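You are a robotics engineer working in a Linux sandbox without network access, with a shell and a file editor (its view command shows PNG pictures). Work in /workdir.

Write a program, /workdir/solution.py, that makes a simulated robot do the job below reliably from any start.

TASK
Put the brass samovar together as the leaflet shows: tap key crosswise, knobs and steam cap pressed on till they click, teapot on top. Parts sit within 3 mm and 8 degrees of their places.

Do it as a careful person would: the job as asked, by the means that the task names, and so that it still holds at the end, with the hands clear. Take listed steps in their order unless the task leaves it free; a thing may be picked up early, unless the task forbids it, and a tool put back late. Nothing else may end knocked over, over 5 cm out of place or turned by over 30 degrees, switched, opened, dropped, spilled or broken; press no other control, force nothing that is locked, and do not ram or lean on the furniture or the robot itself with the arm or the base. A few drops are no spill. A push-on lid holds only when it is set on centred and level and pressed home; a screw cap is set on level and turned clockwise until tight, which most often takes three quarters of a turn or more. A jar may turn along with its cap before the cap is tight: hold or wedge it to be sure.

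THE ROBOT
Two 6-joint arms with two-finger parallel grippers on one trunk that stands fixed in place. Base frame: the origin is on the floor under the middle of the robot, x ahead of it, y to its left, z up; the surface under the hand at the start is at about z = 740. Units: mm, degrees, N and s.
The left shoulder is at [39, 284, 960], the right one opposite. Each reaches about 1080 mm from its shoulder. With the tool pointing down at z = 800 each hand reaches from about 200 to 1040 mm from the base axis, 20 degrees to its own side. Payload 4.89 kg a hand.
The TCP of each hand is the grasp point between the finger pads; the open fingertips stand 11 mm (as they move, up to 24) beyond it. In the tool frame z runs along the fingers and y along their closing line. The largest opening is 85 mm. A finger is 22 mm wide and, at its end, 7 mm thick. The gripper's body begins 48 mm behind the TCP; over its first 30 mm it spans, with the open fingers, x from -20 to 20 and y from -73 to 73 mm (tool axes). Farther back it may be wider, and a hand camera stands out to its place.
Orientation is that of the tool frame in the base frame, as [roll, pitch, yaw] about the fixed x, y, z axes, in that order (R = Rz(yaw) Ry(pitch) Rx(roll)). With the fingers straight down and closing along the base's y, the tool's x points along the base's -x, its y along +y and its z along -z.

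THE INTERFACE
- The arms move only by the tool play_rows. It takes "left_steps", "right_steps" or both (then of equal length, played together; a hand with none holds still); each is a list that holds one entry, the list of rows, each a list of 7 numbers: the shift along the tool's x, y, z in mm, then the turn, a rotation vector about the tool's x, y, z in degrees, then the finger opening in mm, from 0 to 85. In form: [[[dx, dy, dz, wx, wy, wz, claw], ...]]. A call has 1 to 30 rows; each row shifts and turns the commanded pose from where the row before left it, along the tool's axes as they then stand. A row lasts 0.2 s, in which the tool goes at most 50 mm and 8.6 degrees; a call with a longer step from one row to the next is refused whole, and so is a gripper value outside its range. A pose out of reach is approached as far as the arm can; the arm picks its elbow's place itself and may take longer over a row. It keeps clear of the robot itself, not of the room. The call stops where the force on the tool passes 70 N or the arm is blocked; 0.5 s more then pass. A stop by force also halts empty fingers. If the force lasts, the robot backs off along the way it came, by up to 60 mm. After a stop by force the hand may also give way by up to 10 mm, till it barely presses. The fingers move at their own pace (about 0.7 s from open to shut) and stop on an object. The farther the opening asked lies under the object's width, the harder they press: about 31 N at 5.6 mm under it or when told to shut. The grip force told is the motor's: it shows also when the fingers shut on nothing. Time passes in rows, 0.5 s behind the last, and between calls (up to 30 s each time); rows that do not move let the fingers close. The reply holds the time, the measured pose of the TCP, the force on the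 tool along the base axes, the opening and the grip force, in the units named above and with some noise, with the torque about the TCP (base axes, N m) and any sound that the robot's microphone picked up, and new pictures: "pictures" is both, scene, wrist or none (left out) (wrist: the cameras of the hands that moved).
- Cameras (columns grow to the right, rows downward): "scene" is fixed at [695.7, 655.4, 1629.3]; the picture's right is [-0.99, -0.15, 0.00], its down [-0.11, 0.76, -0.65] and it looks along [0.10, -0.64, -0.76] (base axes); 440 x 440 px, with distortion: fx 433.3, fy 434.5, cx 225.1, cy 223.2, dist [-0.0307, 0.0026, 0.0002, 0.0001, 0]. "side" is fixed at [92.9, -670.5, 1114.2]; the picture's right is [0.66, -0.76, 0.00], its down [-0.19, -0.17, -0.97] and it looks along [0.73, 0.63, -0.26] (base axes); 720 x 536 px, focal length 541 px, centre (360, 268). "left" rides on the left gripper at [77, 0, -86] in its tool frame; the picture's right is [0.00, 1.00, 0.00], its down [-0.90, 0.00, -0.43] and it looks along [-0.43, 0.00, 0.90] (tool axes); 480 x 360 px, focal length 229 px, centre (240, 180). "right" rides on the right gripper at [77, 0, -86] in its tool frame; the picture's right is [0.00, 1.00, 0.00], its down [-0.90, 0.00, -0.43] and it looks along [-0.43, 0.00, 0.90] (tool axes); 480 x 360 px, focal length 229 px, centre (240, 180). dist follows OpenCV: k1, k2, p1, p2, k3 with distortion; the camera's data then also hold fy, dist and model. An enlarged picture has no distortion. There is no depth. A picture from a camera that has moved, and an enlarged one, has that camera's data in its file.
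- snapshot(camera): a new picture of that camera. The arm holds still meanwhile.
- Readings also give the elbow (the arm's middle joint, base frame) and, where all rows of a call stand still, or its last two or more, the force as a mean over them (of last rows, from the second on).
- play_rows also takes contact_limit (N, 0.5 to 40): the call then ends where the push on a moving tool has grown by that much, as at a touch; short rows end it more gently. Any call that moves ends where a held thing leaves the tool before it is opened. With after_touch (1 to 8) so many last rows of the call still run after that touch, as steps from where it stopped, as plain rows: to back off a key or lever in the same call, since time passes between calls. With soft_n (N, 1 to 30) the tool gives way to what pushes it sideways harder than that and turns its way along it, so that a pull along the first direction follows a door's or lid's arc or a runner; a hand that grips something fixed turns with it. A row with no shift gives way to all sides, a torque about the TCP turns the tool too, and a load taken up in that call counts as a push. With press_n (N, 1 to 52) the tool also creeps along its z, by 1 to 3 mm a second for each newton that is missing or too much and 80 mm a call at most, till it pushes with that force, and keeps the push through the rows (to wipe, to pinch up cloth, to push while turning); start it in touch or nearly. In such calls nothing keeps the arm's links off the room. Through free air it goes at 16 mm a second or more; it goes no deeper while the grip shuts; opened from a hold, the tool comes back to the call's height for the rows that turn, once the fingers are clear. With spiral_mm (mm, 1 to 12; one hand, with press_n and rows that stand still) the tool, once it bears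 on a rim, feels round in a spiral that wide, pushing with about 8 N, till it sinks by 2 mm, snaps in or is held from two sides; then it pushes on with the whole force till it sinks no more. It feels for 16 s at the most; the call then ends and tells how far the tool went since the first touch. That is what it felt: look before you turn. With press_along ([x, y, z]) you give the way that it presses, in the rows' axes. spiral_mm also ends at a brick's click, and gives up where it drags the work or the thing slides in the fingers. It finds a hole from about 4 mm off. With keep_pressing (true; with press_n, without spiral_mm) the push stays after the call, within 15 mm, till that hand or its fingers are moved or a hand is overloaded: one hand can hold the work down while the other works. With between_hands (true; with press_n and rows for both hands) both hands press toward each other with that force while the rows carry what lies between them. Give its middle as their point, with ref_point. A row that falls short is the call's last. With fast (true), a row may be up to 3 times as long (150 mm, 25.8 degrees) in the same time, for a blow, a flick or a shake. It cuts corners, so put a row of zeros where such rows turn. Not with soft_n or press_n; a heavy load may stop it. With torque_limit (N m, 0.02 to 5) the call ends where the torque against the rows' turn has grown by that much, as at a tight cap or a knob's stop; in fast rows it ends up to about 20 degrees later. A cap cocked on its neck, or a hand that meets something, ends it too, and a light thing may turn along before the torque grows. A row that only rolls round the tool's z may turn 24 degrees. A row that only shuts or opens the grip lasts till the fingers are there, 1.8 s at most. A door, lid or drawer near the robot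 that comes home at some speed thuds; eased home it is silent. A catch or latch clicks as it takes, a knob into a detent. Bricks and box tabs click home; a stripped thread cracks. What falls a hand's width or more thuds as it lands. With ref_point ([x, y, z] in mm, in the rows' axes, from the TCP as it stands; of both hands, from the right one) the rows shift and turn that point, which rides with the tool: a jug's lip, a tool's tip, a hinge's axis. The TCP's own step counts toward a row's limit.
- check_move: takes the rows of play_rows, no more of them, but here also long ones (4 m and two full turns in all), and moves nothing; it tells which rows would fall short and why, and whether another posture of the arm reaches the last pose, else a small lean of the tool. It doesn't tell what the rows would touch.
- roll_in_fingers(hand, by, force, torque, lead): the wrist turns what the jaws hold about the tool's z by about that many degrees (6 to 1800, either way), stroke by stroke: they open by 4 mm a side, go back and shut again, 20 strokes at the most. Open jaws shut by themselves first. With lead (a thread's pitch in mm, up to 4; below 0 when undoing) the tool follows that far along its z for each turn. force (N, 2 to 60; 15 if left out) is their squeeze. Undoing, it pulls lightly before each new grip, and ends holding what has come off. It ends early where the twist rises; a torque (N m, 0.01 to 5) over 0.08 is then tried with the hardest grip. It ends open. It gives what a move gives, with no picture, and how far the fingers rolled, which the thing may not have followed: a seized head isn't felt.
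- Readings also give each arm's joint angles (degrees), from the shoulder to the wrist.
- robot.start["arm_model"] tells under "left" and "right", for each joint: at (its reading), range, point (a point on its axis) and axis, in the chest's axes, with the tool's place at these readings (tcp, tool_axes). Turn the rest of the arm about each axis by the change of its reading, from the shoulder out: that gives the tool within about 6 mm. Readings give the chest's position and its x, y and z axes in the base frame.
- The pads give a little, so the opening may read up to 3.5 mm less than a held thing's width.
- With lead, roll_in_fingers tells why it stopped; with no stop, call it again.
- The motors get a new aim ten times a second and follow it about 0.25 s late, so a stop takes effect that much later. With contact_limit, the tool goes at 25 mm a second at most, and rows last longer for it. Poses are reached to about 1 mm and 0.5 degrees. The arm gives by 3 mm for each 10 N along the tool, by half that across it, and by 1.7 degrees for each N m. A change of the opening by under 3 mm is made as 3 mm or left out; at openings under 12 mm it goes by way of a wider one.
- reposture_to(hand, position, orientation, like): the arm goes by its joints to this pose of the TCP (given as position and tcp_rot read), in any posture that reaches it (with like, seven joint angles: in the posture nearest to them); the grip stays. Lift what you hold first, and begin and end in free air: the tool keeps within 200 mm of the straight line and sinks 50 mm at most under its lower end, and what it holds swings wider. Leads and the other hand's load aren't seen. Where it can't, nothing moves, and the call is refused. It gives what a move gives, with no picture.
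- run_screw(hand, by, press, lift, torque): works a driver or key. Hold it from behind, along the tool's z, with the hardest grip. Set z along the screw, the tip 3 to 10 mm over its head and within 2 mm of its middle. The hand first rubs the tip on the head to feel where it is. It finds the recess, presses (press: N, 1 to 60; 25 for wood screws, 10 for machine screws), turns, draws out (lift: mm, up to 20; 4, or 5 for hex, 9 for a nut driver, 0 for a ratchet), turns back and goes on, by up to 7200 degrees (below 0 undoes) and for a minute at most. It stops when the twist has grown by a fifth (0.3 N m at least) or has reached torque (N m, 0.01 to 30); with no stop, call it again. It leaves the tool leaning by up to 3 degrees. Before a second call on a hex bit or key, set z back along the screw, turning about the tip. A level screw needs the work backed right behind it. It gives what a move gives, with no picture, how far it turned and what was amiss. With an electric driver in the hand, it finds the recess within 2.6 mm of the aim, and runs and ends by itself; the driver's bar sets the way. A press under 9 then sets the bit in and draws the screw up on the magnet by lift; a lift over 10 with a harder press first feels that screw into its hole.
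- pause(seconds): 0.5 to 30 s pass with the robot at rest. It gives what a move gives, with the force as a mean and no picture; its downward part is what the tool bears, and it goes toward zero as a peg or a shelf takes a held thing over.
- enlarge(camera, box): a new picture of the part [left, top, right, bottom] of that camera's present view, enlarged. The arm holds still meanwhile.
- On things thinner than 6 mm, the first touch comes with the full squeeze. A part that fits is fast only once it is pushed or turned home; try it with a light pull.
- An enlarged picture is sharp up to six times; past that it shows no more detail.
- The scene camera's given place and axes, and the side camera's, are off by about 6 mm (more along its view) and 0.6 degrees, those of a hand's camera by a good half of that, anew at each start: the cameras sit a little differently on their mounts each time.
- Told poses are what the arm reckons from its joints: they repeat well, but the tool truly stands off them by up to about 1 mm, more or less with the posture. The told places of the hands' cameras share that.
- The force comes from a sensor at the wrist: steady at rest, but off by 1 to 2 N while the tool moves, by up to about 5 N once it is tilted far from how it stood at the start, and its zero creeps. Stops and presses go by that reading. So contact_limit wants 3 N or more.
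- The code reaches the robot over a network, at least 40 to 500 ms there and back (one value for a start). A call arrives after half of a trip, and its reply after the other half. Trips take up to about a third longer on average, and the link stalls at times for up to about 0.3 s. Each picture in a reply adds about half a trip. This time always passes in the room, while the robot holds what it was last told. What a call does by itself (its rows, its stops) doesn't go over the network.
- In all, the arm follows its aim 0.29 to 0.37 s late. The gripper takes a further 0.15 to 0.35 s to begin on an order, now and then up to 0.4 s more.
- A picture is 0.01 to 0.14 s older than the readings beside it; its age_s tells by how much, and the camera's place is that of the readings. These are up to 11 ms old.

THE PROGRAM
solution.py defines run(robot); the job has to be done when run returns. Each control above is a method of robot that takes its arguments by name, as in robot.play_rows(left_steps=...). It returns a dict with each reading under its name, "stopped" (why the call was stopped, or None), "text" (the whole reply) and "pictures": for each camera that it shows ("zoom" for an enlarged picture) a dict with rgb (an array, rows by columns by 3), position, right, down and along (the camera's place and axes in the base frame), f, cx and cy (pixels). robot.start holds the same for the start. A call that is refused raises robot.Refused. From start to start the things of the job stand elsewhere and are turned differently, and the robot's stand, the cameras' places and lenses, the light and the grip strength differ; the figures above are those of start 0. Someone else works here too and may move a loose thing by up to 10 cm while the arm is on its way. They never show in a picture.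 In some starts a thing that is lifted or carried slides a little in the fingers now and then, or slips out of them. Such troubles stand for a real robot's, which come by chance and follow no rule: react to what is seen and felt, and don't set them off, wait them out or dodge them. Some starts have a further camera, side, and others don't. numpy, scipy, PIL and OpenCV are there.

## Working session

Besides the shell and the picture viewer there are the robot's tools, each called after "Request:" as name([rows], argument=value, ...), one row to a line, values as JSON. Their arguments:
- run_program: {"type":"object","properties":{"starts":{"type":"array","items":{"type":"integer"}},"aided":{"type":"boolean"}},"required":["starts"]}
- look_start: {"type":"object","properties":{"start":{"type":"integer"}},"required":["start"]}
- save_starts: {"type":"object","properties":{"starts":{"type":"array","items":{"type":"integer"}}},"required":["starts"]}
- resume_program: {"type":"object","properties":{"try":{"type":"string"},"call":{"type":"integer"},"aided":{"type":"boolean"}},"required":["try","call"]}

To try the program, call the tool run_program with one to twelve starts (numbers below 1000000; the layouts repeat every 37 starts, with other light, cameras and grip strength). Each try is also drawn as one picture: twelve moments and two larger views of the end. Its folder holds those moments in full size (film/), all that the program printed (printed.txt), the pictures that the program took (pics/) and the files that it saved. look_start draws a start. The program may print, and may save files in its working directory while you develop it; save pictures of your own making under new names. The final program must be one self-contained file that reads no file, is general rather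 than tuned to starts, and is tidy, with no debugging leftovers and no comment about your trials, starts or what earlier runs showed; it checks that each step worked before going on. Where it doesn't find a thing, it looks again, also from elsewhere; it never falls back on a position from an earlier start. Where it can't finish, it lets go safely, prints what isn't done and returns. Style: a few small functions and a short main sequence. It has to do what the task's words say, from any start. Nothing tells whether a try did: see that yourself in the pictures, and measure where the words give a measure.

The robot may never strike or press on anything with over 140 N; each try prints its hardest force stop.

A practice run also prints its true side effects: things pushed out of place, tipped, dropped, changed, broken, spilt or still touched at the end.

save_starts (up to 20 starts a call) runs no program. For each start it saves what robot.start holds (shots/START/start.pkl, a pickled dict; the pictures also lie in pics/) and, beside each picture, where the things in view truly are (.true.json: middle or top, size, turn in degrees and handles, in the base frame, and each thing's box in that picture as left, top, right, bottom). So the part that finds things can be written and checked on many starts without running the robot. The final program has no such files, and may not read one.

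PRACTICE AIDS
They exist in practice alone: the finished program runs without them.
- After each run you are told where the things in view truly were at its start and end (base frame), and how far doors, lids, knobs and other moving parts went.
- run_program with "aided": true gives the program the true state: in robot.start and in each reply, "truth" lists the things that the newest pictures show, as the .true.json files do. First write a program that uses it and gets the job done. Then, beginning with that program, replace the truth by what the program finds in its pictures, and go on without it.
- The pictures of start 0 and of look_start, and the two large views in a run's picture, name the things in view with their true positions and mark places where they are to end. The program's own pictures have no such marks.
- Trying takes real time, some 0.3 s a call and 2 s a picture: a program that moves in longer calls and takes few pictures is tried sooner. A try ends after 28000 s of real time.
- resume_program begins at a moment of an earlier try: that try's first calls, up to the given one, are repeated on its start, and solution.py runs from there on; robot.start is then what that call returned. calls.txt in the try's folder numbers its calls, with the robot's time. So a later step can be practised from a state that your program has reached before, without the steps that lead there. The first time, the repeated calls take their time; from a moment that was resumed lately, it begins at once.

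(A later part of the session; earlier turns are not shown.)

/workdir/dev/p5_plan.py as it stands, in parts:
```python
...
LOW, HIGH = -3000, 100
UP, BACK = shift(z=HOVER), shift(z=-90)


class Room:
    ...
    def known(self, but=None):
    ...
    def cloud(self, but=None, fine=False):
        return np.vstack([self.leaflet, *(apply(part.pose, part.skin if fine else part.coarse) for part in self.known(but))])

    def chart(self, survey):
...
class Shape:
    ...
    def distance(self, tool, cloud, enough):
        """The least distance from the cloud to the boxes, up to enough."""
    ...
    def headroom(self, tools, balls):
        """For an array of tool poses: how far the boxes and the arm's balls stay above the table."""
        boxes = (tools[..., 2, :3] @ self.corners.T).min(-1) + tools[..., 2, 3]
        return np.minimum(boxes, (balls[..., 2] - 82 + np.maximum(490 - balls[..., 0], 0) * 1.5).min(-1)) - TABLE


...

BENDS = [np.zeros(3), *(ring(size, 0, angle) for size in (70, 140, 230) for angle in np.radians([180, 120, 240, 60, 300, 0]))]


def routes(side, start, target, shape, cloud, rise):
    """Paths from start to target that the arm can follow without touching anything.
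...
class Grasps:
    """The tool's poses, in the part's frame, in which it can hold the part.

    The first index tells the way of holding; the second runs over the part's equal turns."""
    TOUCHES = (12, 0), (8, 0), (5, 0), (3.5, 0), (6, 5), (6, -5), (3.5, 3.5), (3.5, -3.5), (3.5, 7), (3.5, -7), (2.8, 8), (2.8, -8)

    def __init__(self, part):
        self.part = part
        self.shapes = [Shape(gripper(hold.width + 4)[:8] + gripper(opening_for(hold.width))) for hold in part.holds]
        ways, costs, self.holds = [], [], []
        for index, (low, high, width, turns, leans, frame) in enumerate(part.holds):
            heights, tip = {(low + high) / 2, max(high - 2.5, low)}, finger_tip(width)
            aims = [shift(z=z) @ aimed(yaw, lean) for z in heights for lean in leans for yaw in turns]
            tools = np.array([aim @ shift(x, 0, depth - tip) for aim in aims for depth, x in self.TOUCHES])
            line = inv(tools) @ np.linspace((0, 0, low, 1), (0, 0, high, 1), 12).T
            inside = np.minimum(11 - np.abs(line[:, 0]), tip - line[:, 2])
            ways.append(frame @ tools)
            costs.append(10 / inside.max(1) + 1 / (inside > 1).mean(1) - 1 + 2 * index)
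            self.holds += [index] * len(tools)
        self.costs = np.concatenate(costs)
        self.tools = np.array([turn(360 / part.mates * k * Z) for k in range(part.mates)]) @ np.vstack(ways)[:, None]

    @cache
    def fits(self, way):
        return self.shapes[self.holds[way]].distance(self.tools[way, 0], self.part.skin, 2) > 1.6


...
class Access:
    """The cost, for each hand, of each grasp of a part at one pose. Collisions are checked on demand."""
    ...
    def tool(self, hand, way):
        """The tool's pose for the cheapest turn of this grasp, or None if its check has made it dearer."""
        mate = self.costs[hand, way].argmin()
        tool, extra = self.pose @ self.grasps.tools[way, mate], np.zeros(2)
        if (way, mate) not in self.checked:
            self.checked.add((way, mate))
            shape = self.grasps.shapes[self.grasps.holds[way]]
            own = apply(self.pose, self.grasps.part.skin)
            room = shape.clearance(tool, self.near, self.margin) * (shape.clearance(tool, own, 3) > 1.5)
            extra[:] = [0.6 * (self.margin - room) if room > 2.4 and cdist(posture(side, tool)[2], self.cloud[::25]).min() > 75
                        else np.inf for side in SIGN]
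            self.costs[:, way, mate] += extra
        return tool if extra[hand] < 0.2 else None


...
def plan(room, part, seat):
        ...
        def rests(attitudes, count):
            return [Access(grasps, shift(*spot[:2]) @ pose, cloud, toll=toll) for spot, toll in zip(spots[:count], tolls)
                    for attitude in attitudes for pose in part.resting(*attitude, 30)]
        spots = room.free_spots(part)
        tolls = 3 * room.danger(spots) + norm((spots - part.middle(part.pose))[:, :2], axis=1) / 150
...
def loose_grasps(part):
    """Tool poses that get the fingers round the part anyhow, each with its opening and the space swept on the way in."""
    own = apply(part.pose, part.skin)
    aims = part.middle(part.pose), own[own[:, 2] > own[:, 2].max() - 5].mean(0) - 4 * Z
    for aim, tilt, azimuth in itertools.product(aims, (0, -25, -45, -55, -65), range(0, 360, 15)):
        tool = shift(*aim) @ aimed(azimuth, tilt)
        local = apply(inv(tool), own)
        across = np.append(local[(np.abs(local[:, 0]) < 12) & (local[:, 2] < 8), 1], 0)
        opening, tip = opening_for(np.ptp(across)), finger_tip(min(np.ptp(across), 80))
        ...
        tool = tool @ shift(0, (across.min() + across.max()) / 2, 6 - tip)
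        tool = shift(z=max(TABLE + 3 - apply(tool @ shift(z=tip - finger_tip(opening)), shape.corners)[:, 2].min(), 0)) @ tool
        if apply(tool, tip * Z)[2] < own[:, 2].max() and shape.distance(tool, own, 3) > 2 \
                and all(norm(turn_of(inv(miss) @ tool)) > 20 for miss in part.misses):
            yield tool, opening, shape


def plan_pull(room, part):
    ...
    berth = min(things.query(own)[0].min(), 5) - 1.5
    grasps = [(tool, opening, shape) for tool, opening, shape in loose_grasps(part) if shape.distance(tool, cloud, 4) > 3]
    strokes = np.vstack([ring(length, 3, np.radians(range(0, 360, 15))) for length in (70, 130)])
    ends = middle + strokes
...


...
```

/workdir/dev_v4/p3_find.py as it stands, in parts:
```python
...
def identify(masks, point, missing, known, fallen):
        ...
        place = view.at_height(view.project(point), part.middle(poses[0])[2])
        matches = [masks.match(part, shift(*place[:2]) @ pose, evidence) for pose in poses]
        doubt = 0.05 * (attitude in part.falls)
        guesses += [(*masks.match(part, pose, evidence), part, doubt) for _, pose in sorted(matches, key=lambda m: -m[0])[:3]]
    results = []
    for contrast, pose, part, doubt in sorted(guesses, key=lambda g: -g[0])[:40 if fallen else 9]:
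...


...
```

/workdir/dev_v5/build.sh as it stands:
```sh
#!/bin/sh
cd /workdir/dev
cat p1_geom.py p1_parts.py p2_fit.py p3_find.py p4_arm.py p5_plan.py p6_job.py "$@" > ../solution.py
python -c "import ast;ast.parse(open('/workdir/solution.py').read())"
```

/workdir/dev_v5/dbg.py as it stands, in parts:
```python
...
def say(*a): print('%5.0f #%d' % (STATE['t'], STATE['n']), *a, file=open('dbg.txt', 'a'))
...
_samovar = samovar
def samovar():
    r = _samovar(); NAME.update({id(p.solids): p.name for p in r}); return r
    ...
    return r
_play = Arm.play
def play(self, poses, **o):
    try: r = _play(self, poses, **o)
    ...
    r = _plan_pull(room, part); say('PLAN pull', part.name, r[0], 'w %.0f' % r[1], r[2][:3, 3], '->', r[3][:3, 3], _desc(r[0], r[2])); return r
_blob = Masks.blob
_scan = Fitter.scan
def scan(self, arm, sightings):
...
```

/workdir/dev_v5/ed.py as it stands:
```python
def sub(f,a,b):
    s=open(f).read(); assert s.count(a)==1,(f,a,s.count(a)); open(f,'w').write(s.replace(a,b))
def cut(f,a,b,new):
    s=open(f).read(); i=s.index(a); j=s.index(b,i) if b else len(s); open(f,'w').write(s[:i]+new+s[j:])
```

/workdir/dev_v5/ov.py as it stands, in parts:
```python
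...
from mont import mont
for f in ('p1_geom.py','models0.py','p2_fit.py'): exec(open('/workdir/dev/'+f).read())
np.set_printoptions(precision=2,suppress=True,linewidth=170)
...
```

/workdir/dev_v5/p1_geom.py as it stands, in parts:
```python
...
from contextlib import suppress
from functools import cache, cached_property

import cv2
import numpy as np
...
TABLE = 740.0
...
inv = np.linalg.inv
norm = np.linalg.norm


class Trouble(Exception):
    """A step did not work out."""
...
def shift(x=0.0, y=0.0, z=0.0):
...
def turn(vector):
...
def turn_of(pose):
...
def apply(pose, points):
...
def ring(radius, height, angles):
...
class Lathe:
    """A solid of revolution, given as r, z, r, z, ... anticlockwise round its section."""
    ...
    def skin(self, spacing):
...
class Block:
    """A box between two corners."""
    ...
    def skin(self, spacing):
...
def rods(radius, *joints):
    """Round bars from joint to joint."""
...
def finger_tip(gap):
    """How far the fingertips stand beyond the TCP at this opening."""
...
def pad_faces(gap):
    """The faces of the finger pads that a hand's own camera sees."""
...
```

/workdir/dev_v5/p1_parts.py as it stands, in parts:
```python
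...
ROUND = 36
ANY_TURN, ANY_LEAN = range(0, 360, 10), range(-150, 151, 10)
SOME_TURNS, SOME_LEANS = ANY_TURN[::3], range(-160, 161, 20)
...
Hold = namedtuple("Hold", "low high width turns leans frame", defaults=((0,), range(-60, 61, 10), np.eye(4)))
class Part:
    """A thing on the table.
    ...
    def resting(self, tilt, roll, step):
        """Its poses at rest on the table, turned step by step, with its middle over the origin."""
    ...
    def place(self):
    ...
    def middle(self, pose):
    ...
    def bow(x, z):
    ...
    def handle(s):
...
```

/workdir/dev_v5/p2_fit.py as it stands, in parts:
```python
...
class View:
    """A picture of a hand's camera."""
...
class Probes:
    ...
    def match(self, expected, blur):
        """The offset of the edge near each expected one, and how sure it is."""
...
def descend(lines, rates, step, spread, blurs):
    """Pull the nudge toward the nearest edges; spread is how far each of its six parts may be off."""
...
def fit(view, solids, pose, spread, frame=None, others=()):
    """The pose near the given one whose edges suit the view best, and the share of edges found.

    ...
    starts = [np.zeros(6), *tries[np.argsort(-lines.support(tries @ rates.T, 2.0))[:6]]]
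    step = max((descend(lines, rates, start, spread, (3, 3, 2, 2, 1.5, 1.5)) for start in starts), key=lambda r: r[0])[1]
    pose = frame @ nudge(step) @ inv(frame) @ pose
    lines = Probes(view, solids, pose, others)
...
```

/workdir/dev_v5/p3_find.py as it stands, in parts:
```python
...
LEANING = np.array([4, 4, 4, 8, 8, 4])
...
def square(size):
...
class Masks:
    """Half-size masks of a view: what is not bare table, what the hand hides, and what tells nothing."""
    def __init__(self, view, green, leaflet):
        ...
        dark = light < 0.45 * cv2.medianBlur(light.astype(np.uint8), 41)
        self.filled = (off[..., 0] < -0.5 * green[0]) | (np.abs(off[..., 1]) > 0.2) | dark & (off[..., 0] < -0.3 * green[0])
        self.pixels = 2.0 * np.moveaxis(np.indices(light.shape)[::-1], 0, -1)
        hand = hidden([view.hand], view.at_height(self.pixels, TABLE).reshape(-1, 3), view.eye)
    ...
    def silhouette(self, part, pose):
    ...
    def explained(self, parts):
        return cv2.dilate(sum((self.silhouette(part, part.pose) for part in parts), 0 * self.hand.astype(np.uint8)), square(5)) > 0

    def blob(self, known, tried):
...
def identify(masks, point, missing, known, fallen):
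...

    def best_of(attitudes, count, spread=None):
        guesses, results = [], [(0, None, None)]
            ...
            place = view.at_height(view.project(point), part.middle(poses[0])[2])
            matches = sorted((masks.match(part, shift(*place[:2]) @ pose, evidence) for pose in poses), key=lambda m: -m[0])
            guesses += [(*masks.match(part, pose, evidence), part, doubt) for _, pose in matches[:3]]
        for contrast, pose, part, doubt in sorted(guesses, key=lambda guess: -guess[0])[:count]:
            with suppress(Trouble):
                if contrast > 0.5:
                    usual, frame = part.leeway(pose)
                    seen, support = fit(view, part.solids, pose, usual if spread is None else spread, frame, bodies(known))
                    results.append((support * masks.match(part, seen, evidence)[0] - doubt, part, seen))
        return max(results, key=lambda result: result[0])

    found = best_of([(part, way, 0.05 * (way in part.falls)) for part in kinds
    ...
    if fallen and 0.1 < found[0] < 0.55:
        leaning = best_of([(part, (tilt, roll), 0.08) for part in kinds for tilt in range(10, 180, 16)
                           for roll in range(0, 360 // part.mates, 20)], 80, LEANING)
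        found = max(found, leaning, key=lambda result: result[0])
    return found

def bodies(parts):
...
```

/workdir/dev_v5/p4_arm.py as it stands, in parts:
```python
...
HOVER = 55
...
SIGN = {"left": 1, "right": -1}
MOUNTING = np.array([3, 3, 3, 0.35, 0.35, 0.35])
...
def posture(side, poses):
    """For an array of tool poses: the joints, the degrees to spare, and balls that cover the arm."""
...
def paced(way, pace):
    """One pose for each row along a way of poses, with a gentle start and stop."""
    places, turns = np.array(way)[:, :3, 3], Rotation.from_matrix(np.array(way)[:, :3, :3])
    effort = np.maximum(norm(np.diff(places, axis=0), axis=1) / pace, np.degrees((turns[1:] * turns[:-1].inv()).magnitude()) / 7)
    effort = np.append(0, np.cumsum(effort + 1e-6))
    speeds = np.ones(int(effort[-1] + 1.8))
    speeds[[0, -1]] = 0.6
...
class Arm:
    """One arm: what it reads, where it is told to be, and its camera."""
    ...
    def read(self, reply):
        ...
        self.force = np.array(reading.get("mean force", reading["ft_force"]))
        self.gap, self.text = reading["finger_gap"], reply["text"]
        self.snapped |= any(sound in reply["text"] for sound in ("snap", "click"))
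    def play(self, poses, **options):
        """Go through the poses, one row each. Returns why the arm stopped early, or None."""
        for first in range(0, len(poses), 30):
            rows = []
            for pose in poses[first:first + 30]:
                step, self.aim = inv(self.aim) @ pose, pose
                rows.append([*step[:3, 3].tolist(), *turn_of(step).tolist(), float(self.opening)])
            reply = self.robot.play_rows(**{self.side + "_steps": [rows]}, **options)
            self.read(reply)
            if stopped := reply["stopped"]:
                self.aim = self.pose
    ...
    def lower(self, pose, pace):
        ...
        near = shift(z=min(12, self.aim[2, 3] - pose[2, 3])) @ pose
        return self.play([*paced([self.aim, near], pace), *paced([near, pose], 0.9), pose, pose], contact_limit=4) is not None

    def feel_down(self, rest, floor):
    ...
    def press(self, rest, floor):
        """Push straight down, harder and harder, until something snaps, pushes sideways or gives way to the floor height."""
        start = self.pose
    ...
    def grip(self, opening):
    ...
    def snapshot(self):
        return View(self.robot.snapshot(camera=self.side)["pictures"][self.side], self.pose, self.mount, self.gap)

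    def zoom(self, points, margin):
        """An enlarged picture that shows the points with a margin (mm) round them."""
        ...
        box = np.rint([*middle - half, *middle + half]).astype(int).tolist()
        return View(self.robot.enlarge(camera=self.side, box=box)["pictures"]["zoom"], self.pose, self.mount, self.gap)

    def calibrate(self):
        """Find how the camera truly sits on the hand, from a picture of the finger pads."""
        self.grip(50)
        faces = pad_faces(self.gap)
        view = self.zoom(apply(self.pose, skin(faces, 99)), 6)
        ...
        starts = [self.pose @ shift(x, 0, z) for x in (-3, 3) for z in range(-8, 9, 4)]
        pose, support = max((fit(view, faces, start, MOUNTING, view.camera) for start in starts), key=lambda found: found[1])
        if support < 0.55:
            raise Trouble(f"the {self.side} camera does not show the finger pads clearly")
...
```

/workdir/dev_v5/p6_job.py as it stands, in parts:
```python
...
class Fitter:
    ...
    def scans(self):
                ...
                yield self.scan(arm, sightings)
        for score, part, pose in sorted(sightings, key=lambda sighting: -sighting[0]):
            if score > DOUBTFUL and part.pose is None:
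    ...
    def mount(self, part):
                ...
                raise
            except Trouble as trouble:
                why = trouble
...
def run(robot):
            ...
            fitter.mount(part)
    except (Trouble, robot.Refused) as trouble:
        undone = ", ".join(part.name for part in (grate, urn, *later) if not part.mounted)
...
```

```bash
cd /workdir/dev; python - <<'E'
from ed import *
f='p1_parts.py'
cut(f,'def samovar():',None,'''def urn_solids():
    """The body with its flue, the tap with its pipe and spout, and the two handles."""
    body = Lathe(19, 0, 29, 0, 29, 10, 37, 11, 39, 19, 52.3, 28.3, 61.4, 45, 65, 63, 65.6, 82, 61.7, 110, 59.4, 120,
                 64, 129, 64, 130, 58, 130, 58, 60, 52, 42, 38, 28, 22.4, 24, 22.4, 167, 21, 168, 19.2, 168, 19, 0)
    tap = Lathe(0, 28, 5, 28.5, 9.6, 32.5, 9.6, 59.3, 6.2, 59.3, 5.4, 58, 5.4, 40, 0, 40, frame=shift(0, -90.3))
    solids = [body, tap, *rods(4.5, (0, -63, 47), (0, -81, 47))]
    for s in 1, -1:
        solids += rods(7, (s * 88.2, -26, 111), (s * 88.2, 26, 111))
        for y in -20, 20:
            solids += rods(2.8, (s * 61, y, 99), (s * 78, y, 99), (s * 86.5, y, 107))
    return solids + rods(4.2, (0, -99, 46.5), (0, -113, 45), (0, -117, 39), (0, -119, 26))


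def key_solids():
    """The plug and the three rings of the bow."""
    rings = [Lathe(3.8, 0, 5, -2.1, 7.2, -2.1, 8.5, 0, 7.2, 2.1, 5, 2.1, 3.8, 0, frame=shift(x, 0, z) @ turn(90 * X))
             for x, z in ((-9, 35.8), (9, 35.8), (0, 46.9))]
    return [Lathe(0, 0, 3.6, 0, 4.9, 2.5, 4.9, 20.8, 8.5, 20.8, 8.5, 23.8, 2.4, 25.5, 2.2, 38, 0, 38), *rings]


def lid_solids():
    """The disc with its collar, two pins for the knobs and one for the steam cap."""
    pins = [Lathe(0, 10, r, 10, r, 18.5, r - 0.9, 20.2, 0, 20.2, frame=shift(x, y))
            for x, y, r in ((-48, 0, 2.8), (48, 0, 2.8), (0, 48, 4.2))]
    disc = Lathe(53, 0, 55, 0, 56, 1, 56, 5, 64, 5, 64, 10, 28.4, 10, 28.4, 27.3, 23.8, 27.3, 23.8, 6, 53, 6, 53, 0)
    return [disc, *pins]


def teapot_solids():
    """The body, the spout and the handle."""
    return [Lathe(0, 0, 21, 0, 22, 4, 29.2, 13.8, 36.9, 24, 39.3, 32, 37.1, 47.2, 30, 55.7, 23.1, 59.8, 24, 66,
                  19.9, 66, 19.9, 22, 17, 14, 10, 9, 0, 8),
            *rods(4.7, (35.6, 0, 27), (48.8, 0, 34), (52.7, 0, 46.7), (54.5, 0, 54), (62, 0, 60.8)),
            *rods(3.6, (-35, 0, 50), (-50, 0, 54), (-57, 0, 52), (-60.4, 0, 43), (-56, 0, 36), (-37, 0, 25.5))]


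def endwise(length):
    """The hold on both ends of a part's axis."""
    return Hold(0, 0, length, (0, 180), [0], shift(z=length / 2) @ turn(90 * X))


def samovar():
    """The stand and the key block, which stay where they are, then the parts in the leaflet's order."""
    stand = Part("stand", [Lathe(0, 0, 55.5, 0, 58, 3, 58, 11, 28.5, 20, 28, 23, 36, 30, 36, 55, 32, 55, 31.3, 54,
                                 31.3, 30, 0, 30)], ROUND)
    block = Part("key block", [Block((-30, -25, 0), (30, 25, 26))], 2)
    grate = Part("grate", [Lathe(0, 0, 29, 0, 29, 3.5, 6, 3.5, 6, 28.5, 5, 30, 0, 30)], ROUND,
                 falls=[(132, 0), (55, 0)], holds=[Hold(12, 28, 12), Hold(2, 2, 58, leans=ANY_LEAN)],
                 base=stand, seat=shift(z=30), entry=25)
    urn = Part("urn", urn_solids(),
               falls=[(tilt, s * roll) for tilt, roll in ((88, 153), (61, 78), (62, 120), (116, 30)) for s in (-1, 1)],
               holds=[Hold(140, 166, 44.8, ANY_TURN)], base=stand, seat=shift(z=41), entry=19)
    key = Part("tap key", key_solids(), 2, [(101, 0)], [(69, 90)],
               holds=[Hold(35.8, 35.8, 35, [90], ANY_LEAN), Hold(33, 47, 4.3), Hold(10, 10, 9.8, [90], ANY_LEAN)],
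               base=urn, seat=shift(0, -90.3, 40.3), entry=19)
    lid = Part("lid", lid_solids(), holds=[Hold(14, 27, 56.8, ANY_TURN)], base=urn, seat=shift(z=123.8), entry=38)
    knob = [Lathe(0, 10, 3, 10, 3, 1, 4.3, 0, 7.4, 0, 7.4, 11, 10.9, 16, 10.9, 26, 5.8, 31, 0, 31)]
    knobs = [Part(name, knob, ROUND, [(90, 0)], [(78, 0), (135, 0), (180, 0)],
                  holds=[Hold(16, 26, 21.8, leans=ANY_LEAN), endwise(31), Hold(1, 9, 14.8, leans=ANY_LEAN)],
                  base=lid, seat=shift(x, 0, 10.4), entry=10, clicks=True)
             for name, x in (("left knob", -48), ("right knob", 48))]
    cap = Part("steam cap", [Lathe(0, 10, 4.7, 10, 4.7, 1, 5.9, 0, 8.45, 0, 8.45, 18, 4, 22, 1.8, 26, 0, 26)],
               ROUND, [(90, 0)], [(130, 0)], holds=[Hold(6, 18, 16.9, leans=ANY_LEAN), endwise(26)],
               base=lid, seat=shift(0, 48, 10.4), entry=10, clicks=True)
    crown = Part("crown", [Lathe(25, 0, 27.8, 0, 27.8, 18.8, 37.1, 32.2, 37.1, 32.8, 34.5, 32.8, 25.1, 17.8, 15.9, 17.8,
                                 15.9, 16, 23.6, 16, 23.6, 1.2, 25, 0)], ROUND, falls=[(74, 0), (180, 0)],
                 holds=[Hold(32, 32, 74, leans=ANY_LEAN), Hold(3, 17, 55.6, leans=ANY_LEAN)],
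                 base=urn, seat=shift(z=153.7), entry=16)
    tumbles = [(tilt, 90 + s * roll) for tilt, roll in ((57, 50), (57, 130), (99, 57), (99, 117), (124, 60), (124, 111))
               for s in (-1, 1)]
    teapot = Part("teapot", teapot_solids(), falls=[(180, 0), (60, 90), (60, -90), *tumbles],
                  holds=[Hold(65, 65, 47.6, ANY_TURN, range(-30, 31, 10)), Hold(33, 33, 78.6, SOME_TURNS, SOME_LEANS)],
                  base=crown, seat=shift(z=17.8) @ turn(180 * Z), entry=15)
    teapot_lid = Part("teapot lid", [Lathe(0, 0, 17, 0, 18.7, 1.6, 18.7, 6.5, 25, 6.5, 25, 8.8, 7.7, 16.5, 8, 26.8,
                                           4, 31, 0, 31)], ROUND, falls=[(134, 0)],
                      holds=[Hold(18, 27, 16), Hold(7.6, 7.6, 50, leans=ANY_LEAN)],
                      base=teapot, seat=shift(z=59.5), entry=7)
    return [stand, block, grate, urn, key, lid, *knobs, cap, crown, teapot, teapot_lid]
''')
sub('p2_fit.py','''    step = max((descend(lines, rates, start, spread, (3, 3, 2, 2, 1.5, 1.5)) for start in starts), key=lambda r: r[0])[1]
''','''    _, step = max((descend(lines, rates, start, spread, (3, 3, 2, 2, 1.5, 1.5)) for start in starts), key=SCORE)
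''')
sub('p1_geom.py','from functools import cache, cached_property\n','from functools import cache, cached_property\nfrom operator import itemgetter\n')
sub('p1_geom.py','norm = np.linalg.norm\n','norm = np.linalg.norm\nSCORE = itemgetter(0)\n')
f='p3_find.py'
sub(f,'''        self.filled = (off[..., 0] < -0.5 * green[0]) | (np.abs(off[..., 1]) > 0.2) | dark & (off[..., 0] < -0.3 * green[0])
''','''        self.filled = (off[..., 0] < np.where(dark, -0.3, -0.5) * green[0]) | (np.abs(off[..., 1]) > 0.2)
''')
sub(f,'''        return cv2.dilate(sum((self.silhouette(part, part.pose) for part in parts), 0 * self.hand.astype(np.uint8)), square(5)) > 0
''','''        covered = sum((self.silhouette(part, part.pose) for part in parts), np.zeros(self.hand.shape, np.uint8))
        return cv2.dilate(covered, square(5)) > 0
''')
sub(f,'''            matches = sorted((masks.match(part, shift(*place[:2]) @ pose, evidence) for pose in poses), key=lambda m: -m[0])
            guesses += [(*masks.match(part, pose, evidence), part, doubt) for _, pose in matches[:3]]
        for contrast, pose, part, doubt in sorted(guesses, key=lambda guess: -guess[0])[:count]:
''','''            matches = [masks.match(part, shift(*place[:2]) @ pose, evidence) for pose in poses]
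            guesses += [(*masks.match(part, pose, evidence), part, doubt) for _, pose in nlargest(3, matches, SCORE)]
        for contrast, pose, part, doubt in nlargest(count, guesses, SCORE):
''')
sub(f,'''                    seen, support = fit(view, part.solids, pose, usual if spread is None else spread, frame, bodies(known))
''','''                    seen, support = fit(view, part.solids, pose, LEANING if leaning else usual, frame, bodies(known))
''')
sub(f,'def best_of(attitudes, count, spread=None):','def best_of(attitudes, count, leaning=False):')
sub(f,'''        return max(results, key=lambda result: result[0])
''','''        return max(results, key=SCORE)
''')
sub(f,'''        leaning = best_of([(part, (tilt, roll), 0.08) for part in kinds for tilt in range(10, 180, 16)
                           for roll in range(0, 360 // part.mates, 20)], 80, LEANING)
        found = max(found, leaning, key=lambda result: result[0])
''','''        any_way = [(part, (tilt, roll), 0.08) for part in kinds for tilt in range(10, 180, 16)
                   for roll in range(0, 360 // part.mates, 20)]
        found = max(found, best_of(any_way, 80, leaning=True), key=SCORE)
''')
sub('p1_geom.py','from operator import itemgetter\n','from heapq import nlargest\nfrom operator import itemgetter\n')
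f='p4_arm.py'
sub(f,'''    effort = np.maximum(norm(np.diff(places, axis=0), axis=1) / pace, np.degrees((turns[1:] * turns[:-1].inv()).magnitude()) / 7)
    effort = np.append(0, np.cumsum(effort + 1e-6))
''','''    lengths, angles = norm(np.diff(places, axis=0), axis=1), np.degrees((turns[1:] * turns[:-1].inv()).magnitude())
    effort = np.append(0, np.cumsum(np.maximum(lengths / pace, angles / 7) + 1e-6))
''')
sub(f,'''        return self.play([*paced([self.aim, near], pace), *paced([near, pose], 0.9), pose, pose], contact_limit=4) is not None
''','''        path = [*paced([self.aim, near], pace), *paced([near, pose], 0.9), pose, pose]
        return self.play(path, contact_limit=4) is not None
''')
sub(f,'"""Push straight down, harder and harder, until something snaps, pushes sideways or gives way to the floor height."""','"""Push down harder and harder, until something snaps, pushes sideways or gives way to the floor height."""')
sub(f,'''        pose, support = max((fit(view, faces, start, MOUNTING, view.camera) for start in starts), key=lambda found: found[1])
''','''        pose, support = max((fit(view, faces, start, MOUNTING, view.camera) for start in starts), key=itemgetter(1))
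''')
sub(f,'''self.gap, self.text = reading["finger_gap"], reply["text"]''','''self.gap = reading["finger_gap"]''')
sub('dbg.py','_play = Arm.play\n','''_read = Arm.read
def read(self, reply): _read(self, reply); self.text = reply["text"]
Arm.read = read
_play = Arm.play
''')
f='p5_plan.py'
sub(f,'''        return np.vstack([self.leaflet, *(apply(part.pose, part.skin if fine else part.coarse) for part in self.known(but))])
''','''        """Points on everything that stands on the table."""
        skins = [apply(part.pose, part.skin if fine else part.coarse) for part in self.known(but)]
        return np.vstack([self.leaflet, *skins])
''')
sub(f,'''BENDS = [np.zeros(3), *(ring(size, 0, angle) for size in (70, 140, 230) for angle in np.radians([180, 120, 240, 60, 300, 0]))]


''','')
sub(f,'''UP, BACK = shift(z=HOVER), shift(z=-90)
''','''UP, BACK = shift(z=HOVER), shift(z=-90)
BENDS = np.vstack([np.zeros(3), *(ring(size, 0, np.radians([180, 120, 240, 60, 300, 0])) for size in (70, 140, 230))])
''')
sub(f,'''    TOUCHES = (12, 0), (8, 0), (5, 0), (3.5, 0), (6, 5), (6, -5), (3.5, 3.5), (3.5, -3.5), (3.5, 7), (3.5, -7), (2.8, 8), (2.8, -8)
''','''
    # Where the part meets the pads: how far behind their tips, and how far beside their middle.
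    TOUCHES = [(12, 0), (8, 0), (5, 0), (3.5, 0), (6, 5), (6, -5),
               (3.5, 3.5), (3.5, -3.5), (3.5, 7), (3.5, -7), (2.8, 8), (2.8, -8)]
''')
sub(f,'''            extra[:] = [0.6 * (self.margin - room) if room > 2.4 and cdist(posture(side, tool)[2], self.cloud[::25]).min() > 75
                        else np.inf for side in SIGN]
''','''            free = [room > 2.4 and cdist(posture(side, tool)[2], self.cloud[::25]).min() > 75 for side in SIGN]
            extra = np.where(free, 0.6 * (self.margin - room), np.inf)
''')
sub(f,'''            return [Access(grasps, shift(*spot[:2]) @ pose, cloud, toll=toll) for spot, toll in zip(spots[:count], tolls)
                    for attitude in attitudes for pose in part.resting(*attitude, 30)]
''','''            poses = [pose for attitude in attitudes for pose in part.resting(*attitude, 30)]
            return [Access(grasps, shift(*spot[:2]) @ pose, cloud, toll=toll)
                    for spot, toll in zip(spots[:count], tolls) for pose in poses]

''')
sub(f,'"""Tool poses that get the fingers round the part anyhow, each with its opening and the space swept on the way in."""','"""Tool poses that get the fingers round the part anyhow, each with its opening and the space that it sweeps."""')
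sub(f,'''        tool = shift(z=max(TABLE + 3 - apply(tool @ shift(z=tip - finger_tip(opening)), shape.corners)[:, 2].min(), 0)) @ tool
''','''        lowest = apply(tool @ shift(z=tip - finger_tip(opening)), shape.corners)[:, 2].min()
        tool = shift(z=max(TABLE + 3 - lowest, 0)) @ tool
''')
sub(f,'''    grasps = [(tool, opening, shape) for tool, opening, shape in loose_grasps(part) if shape.distance(tool, cloud, 4) > 3]
''','''    grasps = [(tool, gap, shape) for tool, gap, shape in loose_grasps(part) if shape.distance(tool, cloud, 4) > 3]
''')
sub(f,'''            if spare.min() > 6 and shape.headroom(way, balls).min() > 2 and cdist(np.vstack(balls), cloud[::5]).min() > 70 \\
                    and all''','''            if spare.min() > 6 and shape.headroom(way, balls).min() > 2 \\
                    and cdist(np.vstack(balls), cloud[::5]).min() > 70 \\
                    and all''')
sub(f,'''        return np.minimum(boxes, (balls[..., 2] - 82 + np.maximum(490 - balls[..., 0], 0) * 1.5).min(-1)) - TABLE
''','''        arm = (balls[..., 2] - 82 + 1.5 * np.maximum(490 - balls[..., 0], 0)).min(-1)
        return np.minimum(boxes, arm) - TABLE
''')
sub('p6_job.py','sorted(sightings, key=lambda sighting: -sighting[0])','sorted(sightings, key=SCORE, reverse=True)')
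E
awk 'length>120{print FILENAME":"FNR": "$0}' p*.py; ./build.sh; cat > /tmp/same.py <<'E'
import sys,numpy as np
def load(d):
    g={}
    for f in ('p1_geom.py','p1_parts.py','p2_fit.py','p3_find.py','p4_arm.py','p5_plan.py'): exec(open(d+f).read(),g)
    return g
a,b=load('/workdir/dev_v5/'),load('/workdir/dev/')
for p,q in zip(a['samovar'](),b['samovar']()):
    print(p.name,np.allclose(p.skin,q.skin),list(p.falls)==list(q.falls),list(p.lies)==list(q.lies),repr(p.holds)==repr(q.holds),p.mates==q.mates,p.entry==q.entry,p.clicks==q.clicks,p.seat is None or np.allclose(p.seat,q.seat))
print(np.allclose(a['BENDS'],b['BENDS']), list(a['Grasps'].TOUCHES)==b['Grasps'].TOUCHES)
E
python /tmp/same.py
```

```text
stand True True True True True True True True
key block True True True True True True True True
grate True True True True True True True True
urn True True True True True True True True
tap key True True True True True True True True
lid True True True True True True True True
left knob True True True True True True True True
right knob True True True True True True True True
steam cap True True True True True True True True
crown True True True True True True True True
teapot True True True True True True True True
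teapot lid True True True True True True True True
True True
```

```bash
cd /workdir/dev; python - <<'E'
from ed import *
f='p4_arm.py'
sub(f,'''    def read(self, reply):
''','''    def ask(self, control, **arguments):
        try:
            return control(**arguments)
        except self.robot.Refused as refusal:
            raise Trouble(f"the robot refused a call: {refusal}") from refusal

    def read(self, reply):
''')
sub(f,'''            rows = []
            for pose in poses[first:first + 30]:
                step, self.aim = inv(self.aim) @ pose, pose
                rows.append([*step[:3, 3].tolist(), *turn_of(step).tolist(), float(self.opening)])
            reply = self.robot.play_rows(**{self.side + "_steps": [rows]}, **options)
            self.read(reply)
''','''            way = np.array([self.aim, *poses[first:first + 30]])
            steps = inv(way[:-1]) @ way[1:]
            rows = [[*step[:3, 3].tolist(), *turn_of(step).tolist(), float(self.opening)] for step in steps]
            reply = self.ask(self.robot.play_rows, **{self.side + "_steps": [rows]}, **options)
            self.aim = way[-1]
            self.read(reply)
''')
sub(f,'''        return View(self.robot.snapshot(camera=self.side)["pictures"][self.side], self.pose, self.mount, self.gap)
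''','''        reply = self.ask(self.robot.snapshot, camera=self.side)
        return View(reply["pictures"][self.side], self.pose, self.mount, self.gap)
''')
sub(f,'''        return View(self.robot.enlarge(camera=self.side, box=box)["pictures"]["zoom"], self.pose, self.mount, self.gap)
''','''        reply = self.ask(self.robot.enlarge, camera=self.side, box=box)
        return View(reply["pictures"]["zoom"], self.pose, self.mount, self.gap)
''')
cut(f,'        self.grip(50)\n',None,'''        for opening in 50, 36, 64:
            self.grip(opening)
            faces = pad_faces(self.gap)
            view = self.zoom(apply(self.pose, skin(faces, 99)), 6)
            view.hand = [], self.pose
            starts = [self.pose @ shift(x, 0, z) for x in (-3, 3) for z in range(-8, 9, 4)]
            pose, support = max((fit(view, faces, start, MOUNTING, view.camera) for start in starts), key=itemgetter(1))
            if support > 0.55:
                self.mount = inv(pose) @ view.camera
                return
        raise Trouble(f"the {self.side} camera does not show the finger pads clearly")
''')
sub('p6_job.py','except (Trouble, robot.Refused) as trouble:','except Trouble as trouble:')
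sub('dbg.py','_blob = Masks.blob\n','''_calibrate = Arm.calibrate
def calibrate(self):
    STATE['fits'] = []; before = self.mount; _calibrate(self); d = inv(before) @ self.mount
    say('CAL', self.side, '%.2f' % max(f[3][1] for f in STATE['fits']), len(STATE['fits']), d[:3, 3], turn_of(d))
Arm.calibrate = calibrate
_blob = Masks.blob
''')
E
awk 'length>120{print FILENAME":"FNR": "$0}' p*.py; ./build.sh dbg.py
```

```text
(no output)
```

Request:
run_program(starts=[198,199,200,201,202,203,204,222,223,224])

```text
start 198: the program ran to its end; ended at 1294 s after 459 calls; force stops 0; side effects: none; picture: runs/035_start198/film.png
truly, at the start (base frame, mm): fire grate middle [627.0, 7.0, 755.0], turned 34.0 degrees; samovar urn middle [1014.0, 243.0, 824.0], turned 177.0 degrees; tap key middle [717.0, 48.0, 768.0], turned 131.0 degrees; samovar lid middle [877.0, -143.0, 753.0], turned 179.0 degrees; samovar crown middle [667.0, -371.0, 756.0], turned -17.0 degrees; small teapot middle [879.0, -448.0, 773.0], turned -150.0 degrees; small teapot lid middle [735.0, 184.0, 755.0], turned -150.0 degrees; lid knob middle [757.0, -150.0, 751.0], turned -176.0 degrees; lid knob middle [933.0, -246.0, 751.0], turned 95.0 degrees; steam cap middle [781.0, -92.0, 748.0], turned -142.0 degrees; key block middle [655.0, 230.0, 753.0], turned -90.0 degrees; samovar stand middle [820.0, 0.0, 767.0], turned -90.0 degrees
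truly, at the end (base frame, mm): fire grate middle [820.0, 0.0, 785.0], turned -119.0 degrees; samovar urn middle [792.0, 1.0, 865.0], turned -90.0 degrees; tap key middle [730.0, 2.0, 848.0], turned 89.0 degrees; samovar lid middle [821.0, 2.0, 918.0], turned -91.0 degrees; samovar crown middle [820.0, 1.0, 951.0], turned 133.0 degrees; small teapot middle [819.0, 1.0, 986.0], turned -91.0 degrees; small teapot lid middle [819.0, 1.0, 1027.0], turned -99.0 degrees; lid knob middle [822.0, 50.0, 931.0], turned 119.0 degrees; lid knob middle [820.0, -46.0, 931.0], turned -132.0 degrees; steam cap middle [869.0, 1.0, 928.0], turned 178.0 degrees

start 199: the program ran to its end; ended at 713 s after 288 calls; force stops 0; side effects: none; picture: runs/035_start199/film.png
truly, at the start (base frame, mm): fire grate middle [979.0, 143.0, 755.0], turned 100.0 degrees; samovar urn middle [879.0, 377.0, 824.0], turned 86.0 degrees; tap key middle [694.0, 35.0, 768.0], turned 55.0 degrees; samovar lid middle [851.0, -138.0, 753.0], turned 11.0 degrees; samovar crown middle [662.0, -281.0, 756.0], turned 180.0 degrees; small teapot middle [799.0, -322.0, 773.0], turned 20.0 degrees; small teapot lid middle [721.0, 149.0, 755.0], turned 178.0 degrees; lid knob middle [703.0, 84.0, 751.0], turned -165.0 degrees; lid knob middle [645.0, -30.0, 751.0], turned -99.0 degrees; steam cap middle [660.0, -127.0, 748.0], turned 38.0 degrees; key block middle [655.0, 280.0, 753.0], turned -90.0 degrees; samovar stand middle [820.0, 50.0, 767.0], turned -90.0 degrees
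truly, at the end (base frame, mm): fire grate middle [820.0, 50.0, 785.0], turned 73.0 degrees; samovar urn middle [792.0, 48.0, 865.0], turned -89.0 degrees; tap key middle [731.0, 47.0, 848.0], turned 90.0 degrees; samovar lid middle [821.0, 49.0, 918.0], turned -90.0 degrees; samovar crown middle [821.0, 48.0, 951.0], turned -164.0 degrees; small teapot middle [822.0, 48.0, 986.0], turned -89.0 degrees; small teapot lid middle [821.0, 48.0, 1027.0], turned -131.0 degrees; lid knob middle [821.0, 97.0, 931.0], turned 114.0 degrees; lid knob middle [822.0, 1.0, 931.0], turned -121.0 degrees; steam cap middle [869.0, 49.0, 928.0], turned -3.0 degrees; key block middle [655.0, 280.0, 753.0], turned -90.0 degrees

start 200: the program ran to its end; ended at 1243 s after 368 calls; force stops 0; side effects: none; picture: runs/035_start200/film.png
truly, at the start (base frame, mm): fire grate middle [712.0, -155.0, 755.0], turned -16.0 degrees; samovar urn middle [1096.0, 129.0, 824.0], turned 177.0 degrees; tap key middle [891.0, 109.0, 768.0], turned 6.0 degrees; samovar lid middle [966.0, -241.0, 753.0], turned 178.0 degrees; samovar crown middle [756.0, -420.0, 756.0], turned -79.0 degrees; small teapot middle [954.0, -431.0, 773.0], turned 108.0 degrees; small teapot lid middle [690.0, 32.0, 755.0], turned 113.0 degrees; lid knob middle [775.0, -48.0, 751.0], turned -129.0 degrees; lid knob middle [721.0, -56.0, 751.0], turned -94.0 degrees; steam cap middle [789.0, -224.0, 748.0], turned -9.0 degrees; key block middle [705.0, 130.0, 753.0], turned -90.0 degrees; samovar stand middle [870.0, -100.0, 767.0], turned -90.0 degrees
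truly, at the end (base frame, mm): fire grate middle [870.0, -100.0, 785.0], turned -19.0 degrees; samovar urn middle [843.0, -101.0, 865.0], turned -90.0 degrees; tap key middle [782.0, -102.0, 848.0], turned 90.0 degrees; samovar lid middle [872.0, -102.0, 918.0], turned -90.0 degrees; samovar crown middle [872.0, -102.0, 951.0], turned 51.0 degrees; small teapot middle [872.0, -101.0, 986.0], turned -90.0 degrees; small teapot lid middle [872.0, -102.0, 1027.0], turned 63.0 degrees; lid knob middle [872.0, -54.0, 931.0], turned 108.0 degrees; lid knob middle [872.0, -150.0, 931.0], turned -130.0 degrees; steam cap middle [920.0, -101.0, 928.0], turned -172.0 degrees

start 201: the program ran to its end; ended at 637 s after 259 calls; force stops 0; side effects: none; picture: runs/035_start201/film.png
truly, at the start (base frame, mm): fire grate middle [742.0, 225.0, 755.0], turned 80.0 degrees; samovar urn middle [987.0, 414.0, 824.0], turned 32.0 degrees; tap key middle [936.0, 196.0, 768.0], turned -7.0 degrees; samovar lid middle [791.0, -149.0, 753.0], turned -172.0 degrees; samovar crown middle [666.0, -303.0, 756.0], turned 151.0 degrees; small teapot middle [782.0, -332.0, 773.0], turned -88.0 degrees; small teapot lid middle [642.0, 146.0, 755.0], turned 44.0 degrees; lid knob middle [911.0, 30.0, 751.0], turned 70.0 degrees; lid knob middle [812.0, 245.0, 751.0], turned -132.0 degrees; steam cap middle [645.0, -125.0, 748.0], turned -178.0 degrees; key block middle [655.0, 330.0, 753.0], turned -90.0 degrees
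truly, at the end (base frame, mm): fire grate middle [820.0, 100.0, 785.0], turned -10.0 degrees; samovar urn middle [793.0, 100.0, 865.0], turned -90.0 degrees; tap key middle [732.0, 100.0, 848.0], turned 90.0 degrees; samovar lid middle [822.0, 100.0, 918.0], turned -90.0 degrees; samovar crown middle [821.0, 101.0, 951.0], turned -146.0 degrees; small teapot middle [821.0, 101.0, 986.0], turned -90.0 degrees; small teapot lid middle [821.0, 101.0, 1027.0], turned -76.0 degrees; lid knob middle [822.0, 52.0, 931.0], turned -114.0 degrees; lid knob middle [821.0, 148.0, 931.0], turned 129.0 degrees; steam cap middle [870.0, 100.0, 928.0], turned 174.0 degrees; key block middle [655.0, 330.0, 753.0], turned -90.0 degrees

start 202: the program ran to its end; ended at 634 s after 259 calls; force stops 0; side effects: none; picture: runs/035_start202/film.png
truly, at the start (base frame, mm): fire grate middle [706.0, -124.0, 755.0], turned -141.0 degrees; samovar urn middle [983.0, 238.0, 824.0], turned 154.0 degrees; tap key middle [619.0, 364.0, 768.0], turned -80.0 degrees; samovar lid middle [904.0, -213.0, 753.0], turned -97.0 degrees; samovar crown middle [716.0, -390.0, 756.0], turned 149.0 degrees; small teapot middle [897.0, -474.0, 773.0], turned -96.0 degrees; small teapot lid middle [797.0, 113.0, 755.0], turned 14.0 degrees; lid knob middle [982.0, -22.0, 751.0], turned 150.0 degrees; lid knob middle [717.0, -209.0, 751.0], turned -30.0 degrees; steam cap middle [657.0, -306.0, 748.0], turned 131.0 degrees; key block middle [655.0, 180.0, 753.0], turned -90.0 degrees; samovar stand middle [820.0, -50.0, 767.0], turned -90.0 degrees
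truly, at the end (base frame, mm): fire grate middle [820.0, -51.0, 785.0], turned -72.0 degrees; samovar urn middle [793.0, -50.0, 865.0], turned -90.0 degrees; tap key middle [731.0, -50.0, 848.0], turned -90.0 degrees; samovar lid middle [821.0, -50.0, 918.0], turned -91.0 degrees; samovar crown middle [821.0, -50.0, 951.0], turned -61.0 degrees; small teapot middle [822.0, -49.0, 986.0], turned -90.0 degrees; small teapot lid middle [821.0, -50.0, 1027.0], turned 55.0 degrees; lid knob middle [821.0, -2.0, 931.0], turned 113.0 degrees; lid knob middle [820.0, -98.0, 931.0], turned -121.0 degrees; steam cap middle [869.0, -51.0, 928.0], turned 139.0 degrees

start 203: the program ran to its end; ended at 661 s after 247 calls; force stops 0; side effects: none; picture: runs/035_start203/film.png
truly, at the start (base frame, mm): fire grate middle [642.0, 97.0, 755.0], turned 36.0 degrees; samovar urn middle [890.0, 315.0, 824.0], turned 66.0 degrees; tap key middle [790.0, 146.0, 768.0], turned 73.0 degrees; samovar lid middle [845.0, -171.0, 753.0], turned -72.0 degrees; samovar crown middle [778.0, -352.0, 756.0], turned -15.0 degrees; small teapot middle [840.0, -493.0, 773.0], turned -166.0 degrees; small teapot lid middle [710.0, 435.0, 755.0], turned 140.0 degrees; lid knob middle [726.0, -153.0, 751.0], turned 72.0 degrees; lid knob middle [935.0, -299.0, 751.0], turned -150.0 degrees; steam cap middle [987.0, -263.0, 748.0], turned 88.0 degrees; key block middle [655.0, 230.0, 753.0], turned -90.0 degrees; samovar stand middle [820.0, 0.0, 767.0], turned -90.0 degrees
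truly, at the end (base frame, mm): fire grate middle [820.0, 0.0, 785.0], turned 25.0 degrees; samovar urn middle [792.0, 0.0, 865.0], turned -90.0 degrees; tap key middle [731.0, 1.0, 848.0], turned 90.0 degrees; samovar lid middle [821.0, 0.0, 918.0], turned -90.0 degrees; samovar crown middle [820.0, 0.0, 951.0], turned 5.0 degrees; small teapot middle [820.0, -1.0, 986.0], turned -91.0 degrees; small teapot lid middle [820.0, -1.0, 1027.0], turned -11.0 degrees; lid knob middle [821.0, 48.0, 931.0], turned 140.0 degrees; lid knob middle [822.0, -48.0, 931.0], turned -132.0 degrees; steam cap middle [869.0, 0.0, 928.0], turned 178.0 degrees

start 204: the program ran to its end; ended at 854 s after 326 calls; force stops 0; side effects: none; picture: runs/035_start204/film.png
truly, at the start (base frame, mm): fire grate middle [722.0, 26.0, 755.0], turned 64.0 degrees; samovar urn middle [913.0, 377.0, 824.0], turned 47.0 degrees; tap key middle [719.0, 80.0, 748.0], turned -136.0 degrees; samovar lid middle [839.0, -182.0, 753.0], turned 62.0 degrees; samovar crown middle [828.0, -434.0, 756.0], turned 30.0 degrees; small teapot middle [974.0, -465.0, 773.0], turned 34.0 degrees; small teapot lid middle [841.0, 174.0, 755.0], turned -5.0 degrees; lid knob middle [950.0, 93.0, 751.0], turned 156.0 degrees; lid knob middle [704.0, -159.0, 751.0], turned -75.0 degrees; steam cap middle [957.0, -246.0, 748.0], turned 33.0 degrees; key block middle [724.0, 168.0, 753.0], turned -71.0 degrees; samovar stand middle [870.0, 0.0, 767.0], turned -90.0 degrees
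truly, at the end (base frame, mm): fire grate middle [870.0, -1.0, 785.0], turned 51.0 degrees; samovar urn middle [841.0, -1.0, 865.0], turned -90.0 degrees; tap key middle [779.0, 0.0, 848.0], turned -89.0 degrees; samovar lid middle [870.0, -2.0, 918.0], turned -91.0 degrees; samovar crown middle [870.0, 0.0, 951.0], turned 74.0 degrees; small teapot middle [870.0, 1.0, 986.0], turned -90.0 degrees; small teapot lid middle [868.0, 1.0, 1027.0], turned -5.0 degrees; lid knob middle [871.0, 46.0, 931.0], turned 107.0 degrees; lid knob middle [870.0, -50.0, 931.0], turned -132.0 degrees; steam cap middle [918.0, -2.0, 928.0], turned -177.0 degrees

start 222: the program ran to its end; ended at 740 s after 284 calls; force stops 0; side effects: none; picture: runs/035_start222/film.png
truly, at the start (base frame, mm): fire grate middle [833.0, 65.0, 755.0], turned 27.0 degrees; samovar urn middle [908.0, 328.0, 824.0], turned 173.0 degrees; tap key middle [961.0, 39.0, 768.0], turned 58.0 degrees; samovar lid middle [943.0, -240.0, 753.0], turned 20.0 degrees; samovar crown middle [789.0, -356.0, 756.0], turned 8.0 degrees; small teapot middle [949.0, -401.0, 773.0], turned -150.0 degrees; small teapot lid middle [735.0, 313.0, 755.0], turned 77.0 degrees; lid knob middle [812.0, -151.0, 751.0], turned -128.0 degrees; lid knob middle [746.0, -268.0, 751.0], turned -176.0 degrees; steam cap middle [668.0, -45.0, 748.0], turned 137.0 degrees; key block middle [705.0, 180.0, 753.0], turned -90.0 degrees
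truly, at the end (base frame, mm): fire grate middle [870.0, -50.0, 785.0], turned 16.0 degrees; samovar urn middle [843.0, -50.0, 865.0], turned -90.0 degrees; tap key middle [782.0, -51.0, 848.0], turned 90.0 degrees; samovar lid middle [871.0, -51.0, 918.0], turned -90.0 degrees; samovar crown middle [872.0, -50.0, 951.0], turned 78.0 degrees; small teapot middle [873.0, -49.0, 986.0], turned -90.0 degrees; small teapot lid middle [872.0, -49.0, 1027.0], turned 48.0 degrees; lid knob middle [871.0, -3.0, 931.0], turned 155.0 degrees; lid knob middle [871.0, -99.0, 931.0], turned -132.0 degrees; steam cap middle [919.0, -51.0, 928.0], turned 129.0 degrees

start 223: the program ran to its end; ended at 684 s after 255 calls; force stops 0; side effects: none; picture: runs/035_start223/film.png
truly, at the start (base frame, mm): fire grate middle [759.0, -9.0, 755.0], turned -71.0 degrees; samovar urn middle [1021.0, 175.0, 824.0], turned 90.0 degrees; tap key middle [720.0, 216.0, 748.0], turned 88.0 degrees; samovar lid middle [856.0, -213.0, 753.0], turned -95.0 degrees; samovar crown middle [714.0, -331.0, 756.0], turned 161.0 degrees; small teapot middle [853.0, -467.0, 773.0], turned 179.0 degrees; small teapot lid middle [669.0, 349.0, 755.0], turned 68.0 degrees; lid knob middle [747.0, -77.0, 751.0], turned 98.0 degrees; lid knob middle [993.0, 15.0, 751.0], turned -53.0 degrees; steam cap middle [755.0, -150.0, 748.0], turned 68.0 degrees; samovar stand middle [870.0, -50.0, 767.0], turned -90.0 degrees; key block middle [796.0, 241.0, 753.0], turned -94.0 degrees
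truly, at the end (base frame, mm): fire grate middle [868.0, -51.0, 785.0], turned -80.0 degrees; samovar urn middle [842.0, -50.0, 865.0], turned -90.0 degrees; tap key middle [781.0, -50.0, 848.0], turned -85.0 degrees; samovar lid middle [871.0, -51.0, 918.0], turned -89.0 degrees; samovar crown middle [714.0, -331.0, 756.0], turned 161.0 degrees; small teapot middle [853.0, -467.0, 773.0], turned 179.0 degrees; small teapot lid middle [669.0, 349.0, 755.0], turned 68.0 degrees; lid knob middle [872.0, -99.0, 931.0], turned -119.0 degrees; lid knob middle [871.0, -3.0, 931.0], turned 76.0 degrees; steam cap middle [737.0, -303.0, 749.0], turned 49.0 degrees
Stopped, because no hand can get at the steam cap. Not in place: steam cap, crown, teapot, teapot lid.

start 224: the program ran to its end; ended at 619 s after 248 calls; force stops 0; side effects: none; picture: runs/035_start224/film.png
truly, at the start (base frame, mm): fire grate middle [719.0, -3.0, 755.0], turned 82.0 degrees; samovar urn middle [953.0, 237.0, 824.0], turned -129.0 degrees; tap key middle [799.0, 419.0, 768.0], turned -85.0 degrees; samovar lid middle [803.0, -242.0, 753.0], turned -83.0 degrees; samovar crown middle [766.0, -459.0, 756.0], turned -62.0 degrees; small teapot middle [917.0, -508.0, 773.0], turned -62.0 degrees; small teapot lid middle [707.0, 295.0, 755.0], turned 62.0 degrees; lid knob middle [827.0, -370.0, 751.0], turned -93.0 degrees; lid knob middle [700.0, -363.0, 751.0], turned 134.0 degrees; steam cap middle [948.0, -161.0, 748.0], turned 23.0 degrees; key block middle [705.0, 180.0, 753.0], turned -90.0 degrees
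truly, at the end (base frame, mm): fire grate middle [871.0, -49.0, 785.0], turned 62.0 degrees; samovar urn middle [842.0, -50.0, 865.0], turned -90.0 degrees; tap key middle [780.0, -49.0, 848.0], turned -90.0 degrees; samovar lid middle [869.0, -50.0, 918.0], turned -90.0 degrees; samovar crown middle [871.0, -50.0, 951.0], turned 58.0 degrees; small teapot middle [872.0, -49.0, 986.0], turned -90.0 degrees; small teapot lid middle [871.0, -50.0, 1027.0], turned 32.0 degrees; lid knob middle [869.0, -98.0, 931.0], turned -132.0 degrees; lid knob middle [869.0, -2.0, 931.0], turned 141.0 degrees; steam cap middle [917.0, -50.0, 928.0], turned 132.0 degrees
```

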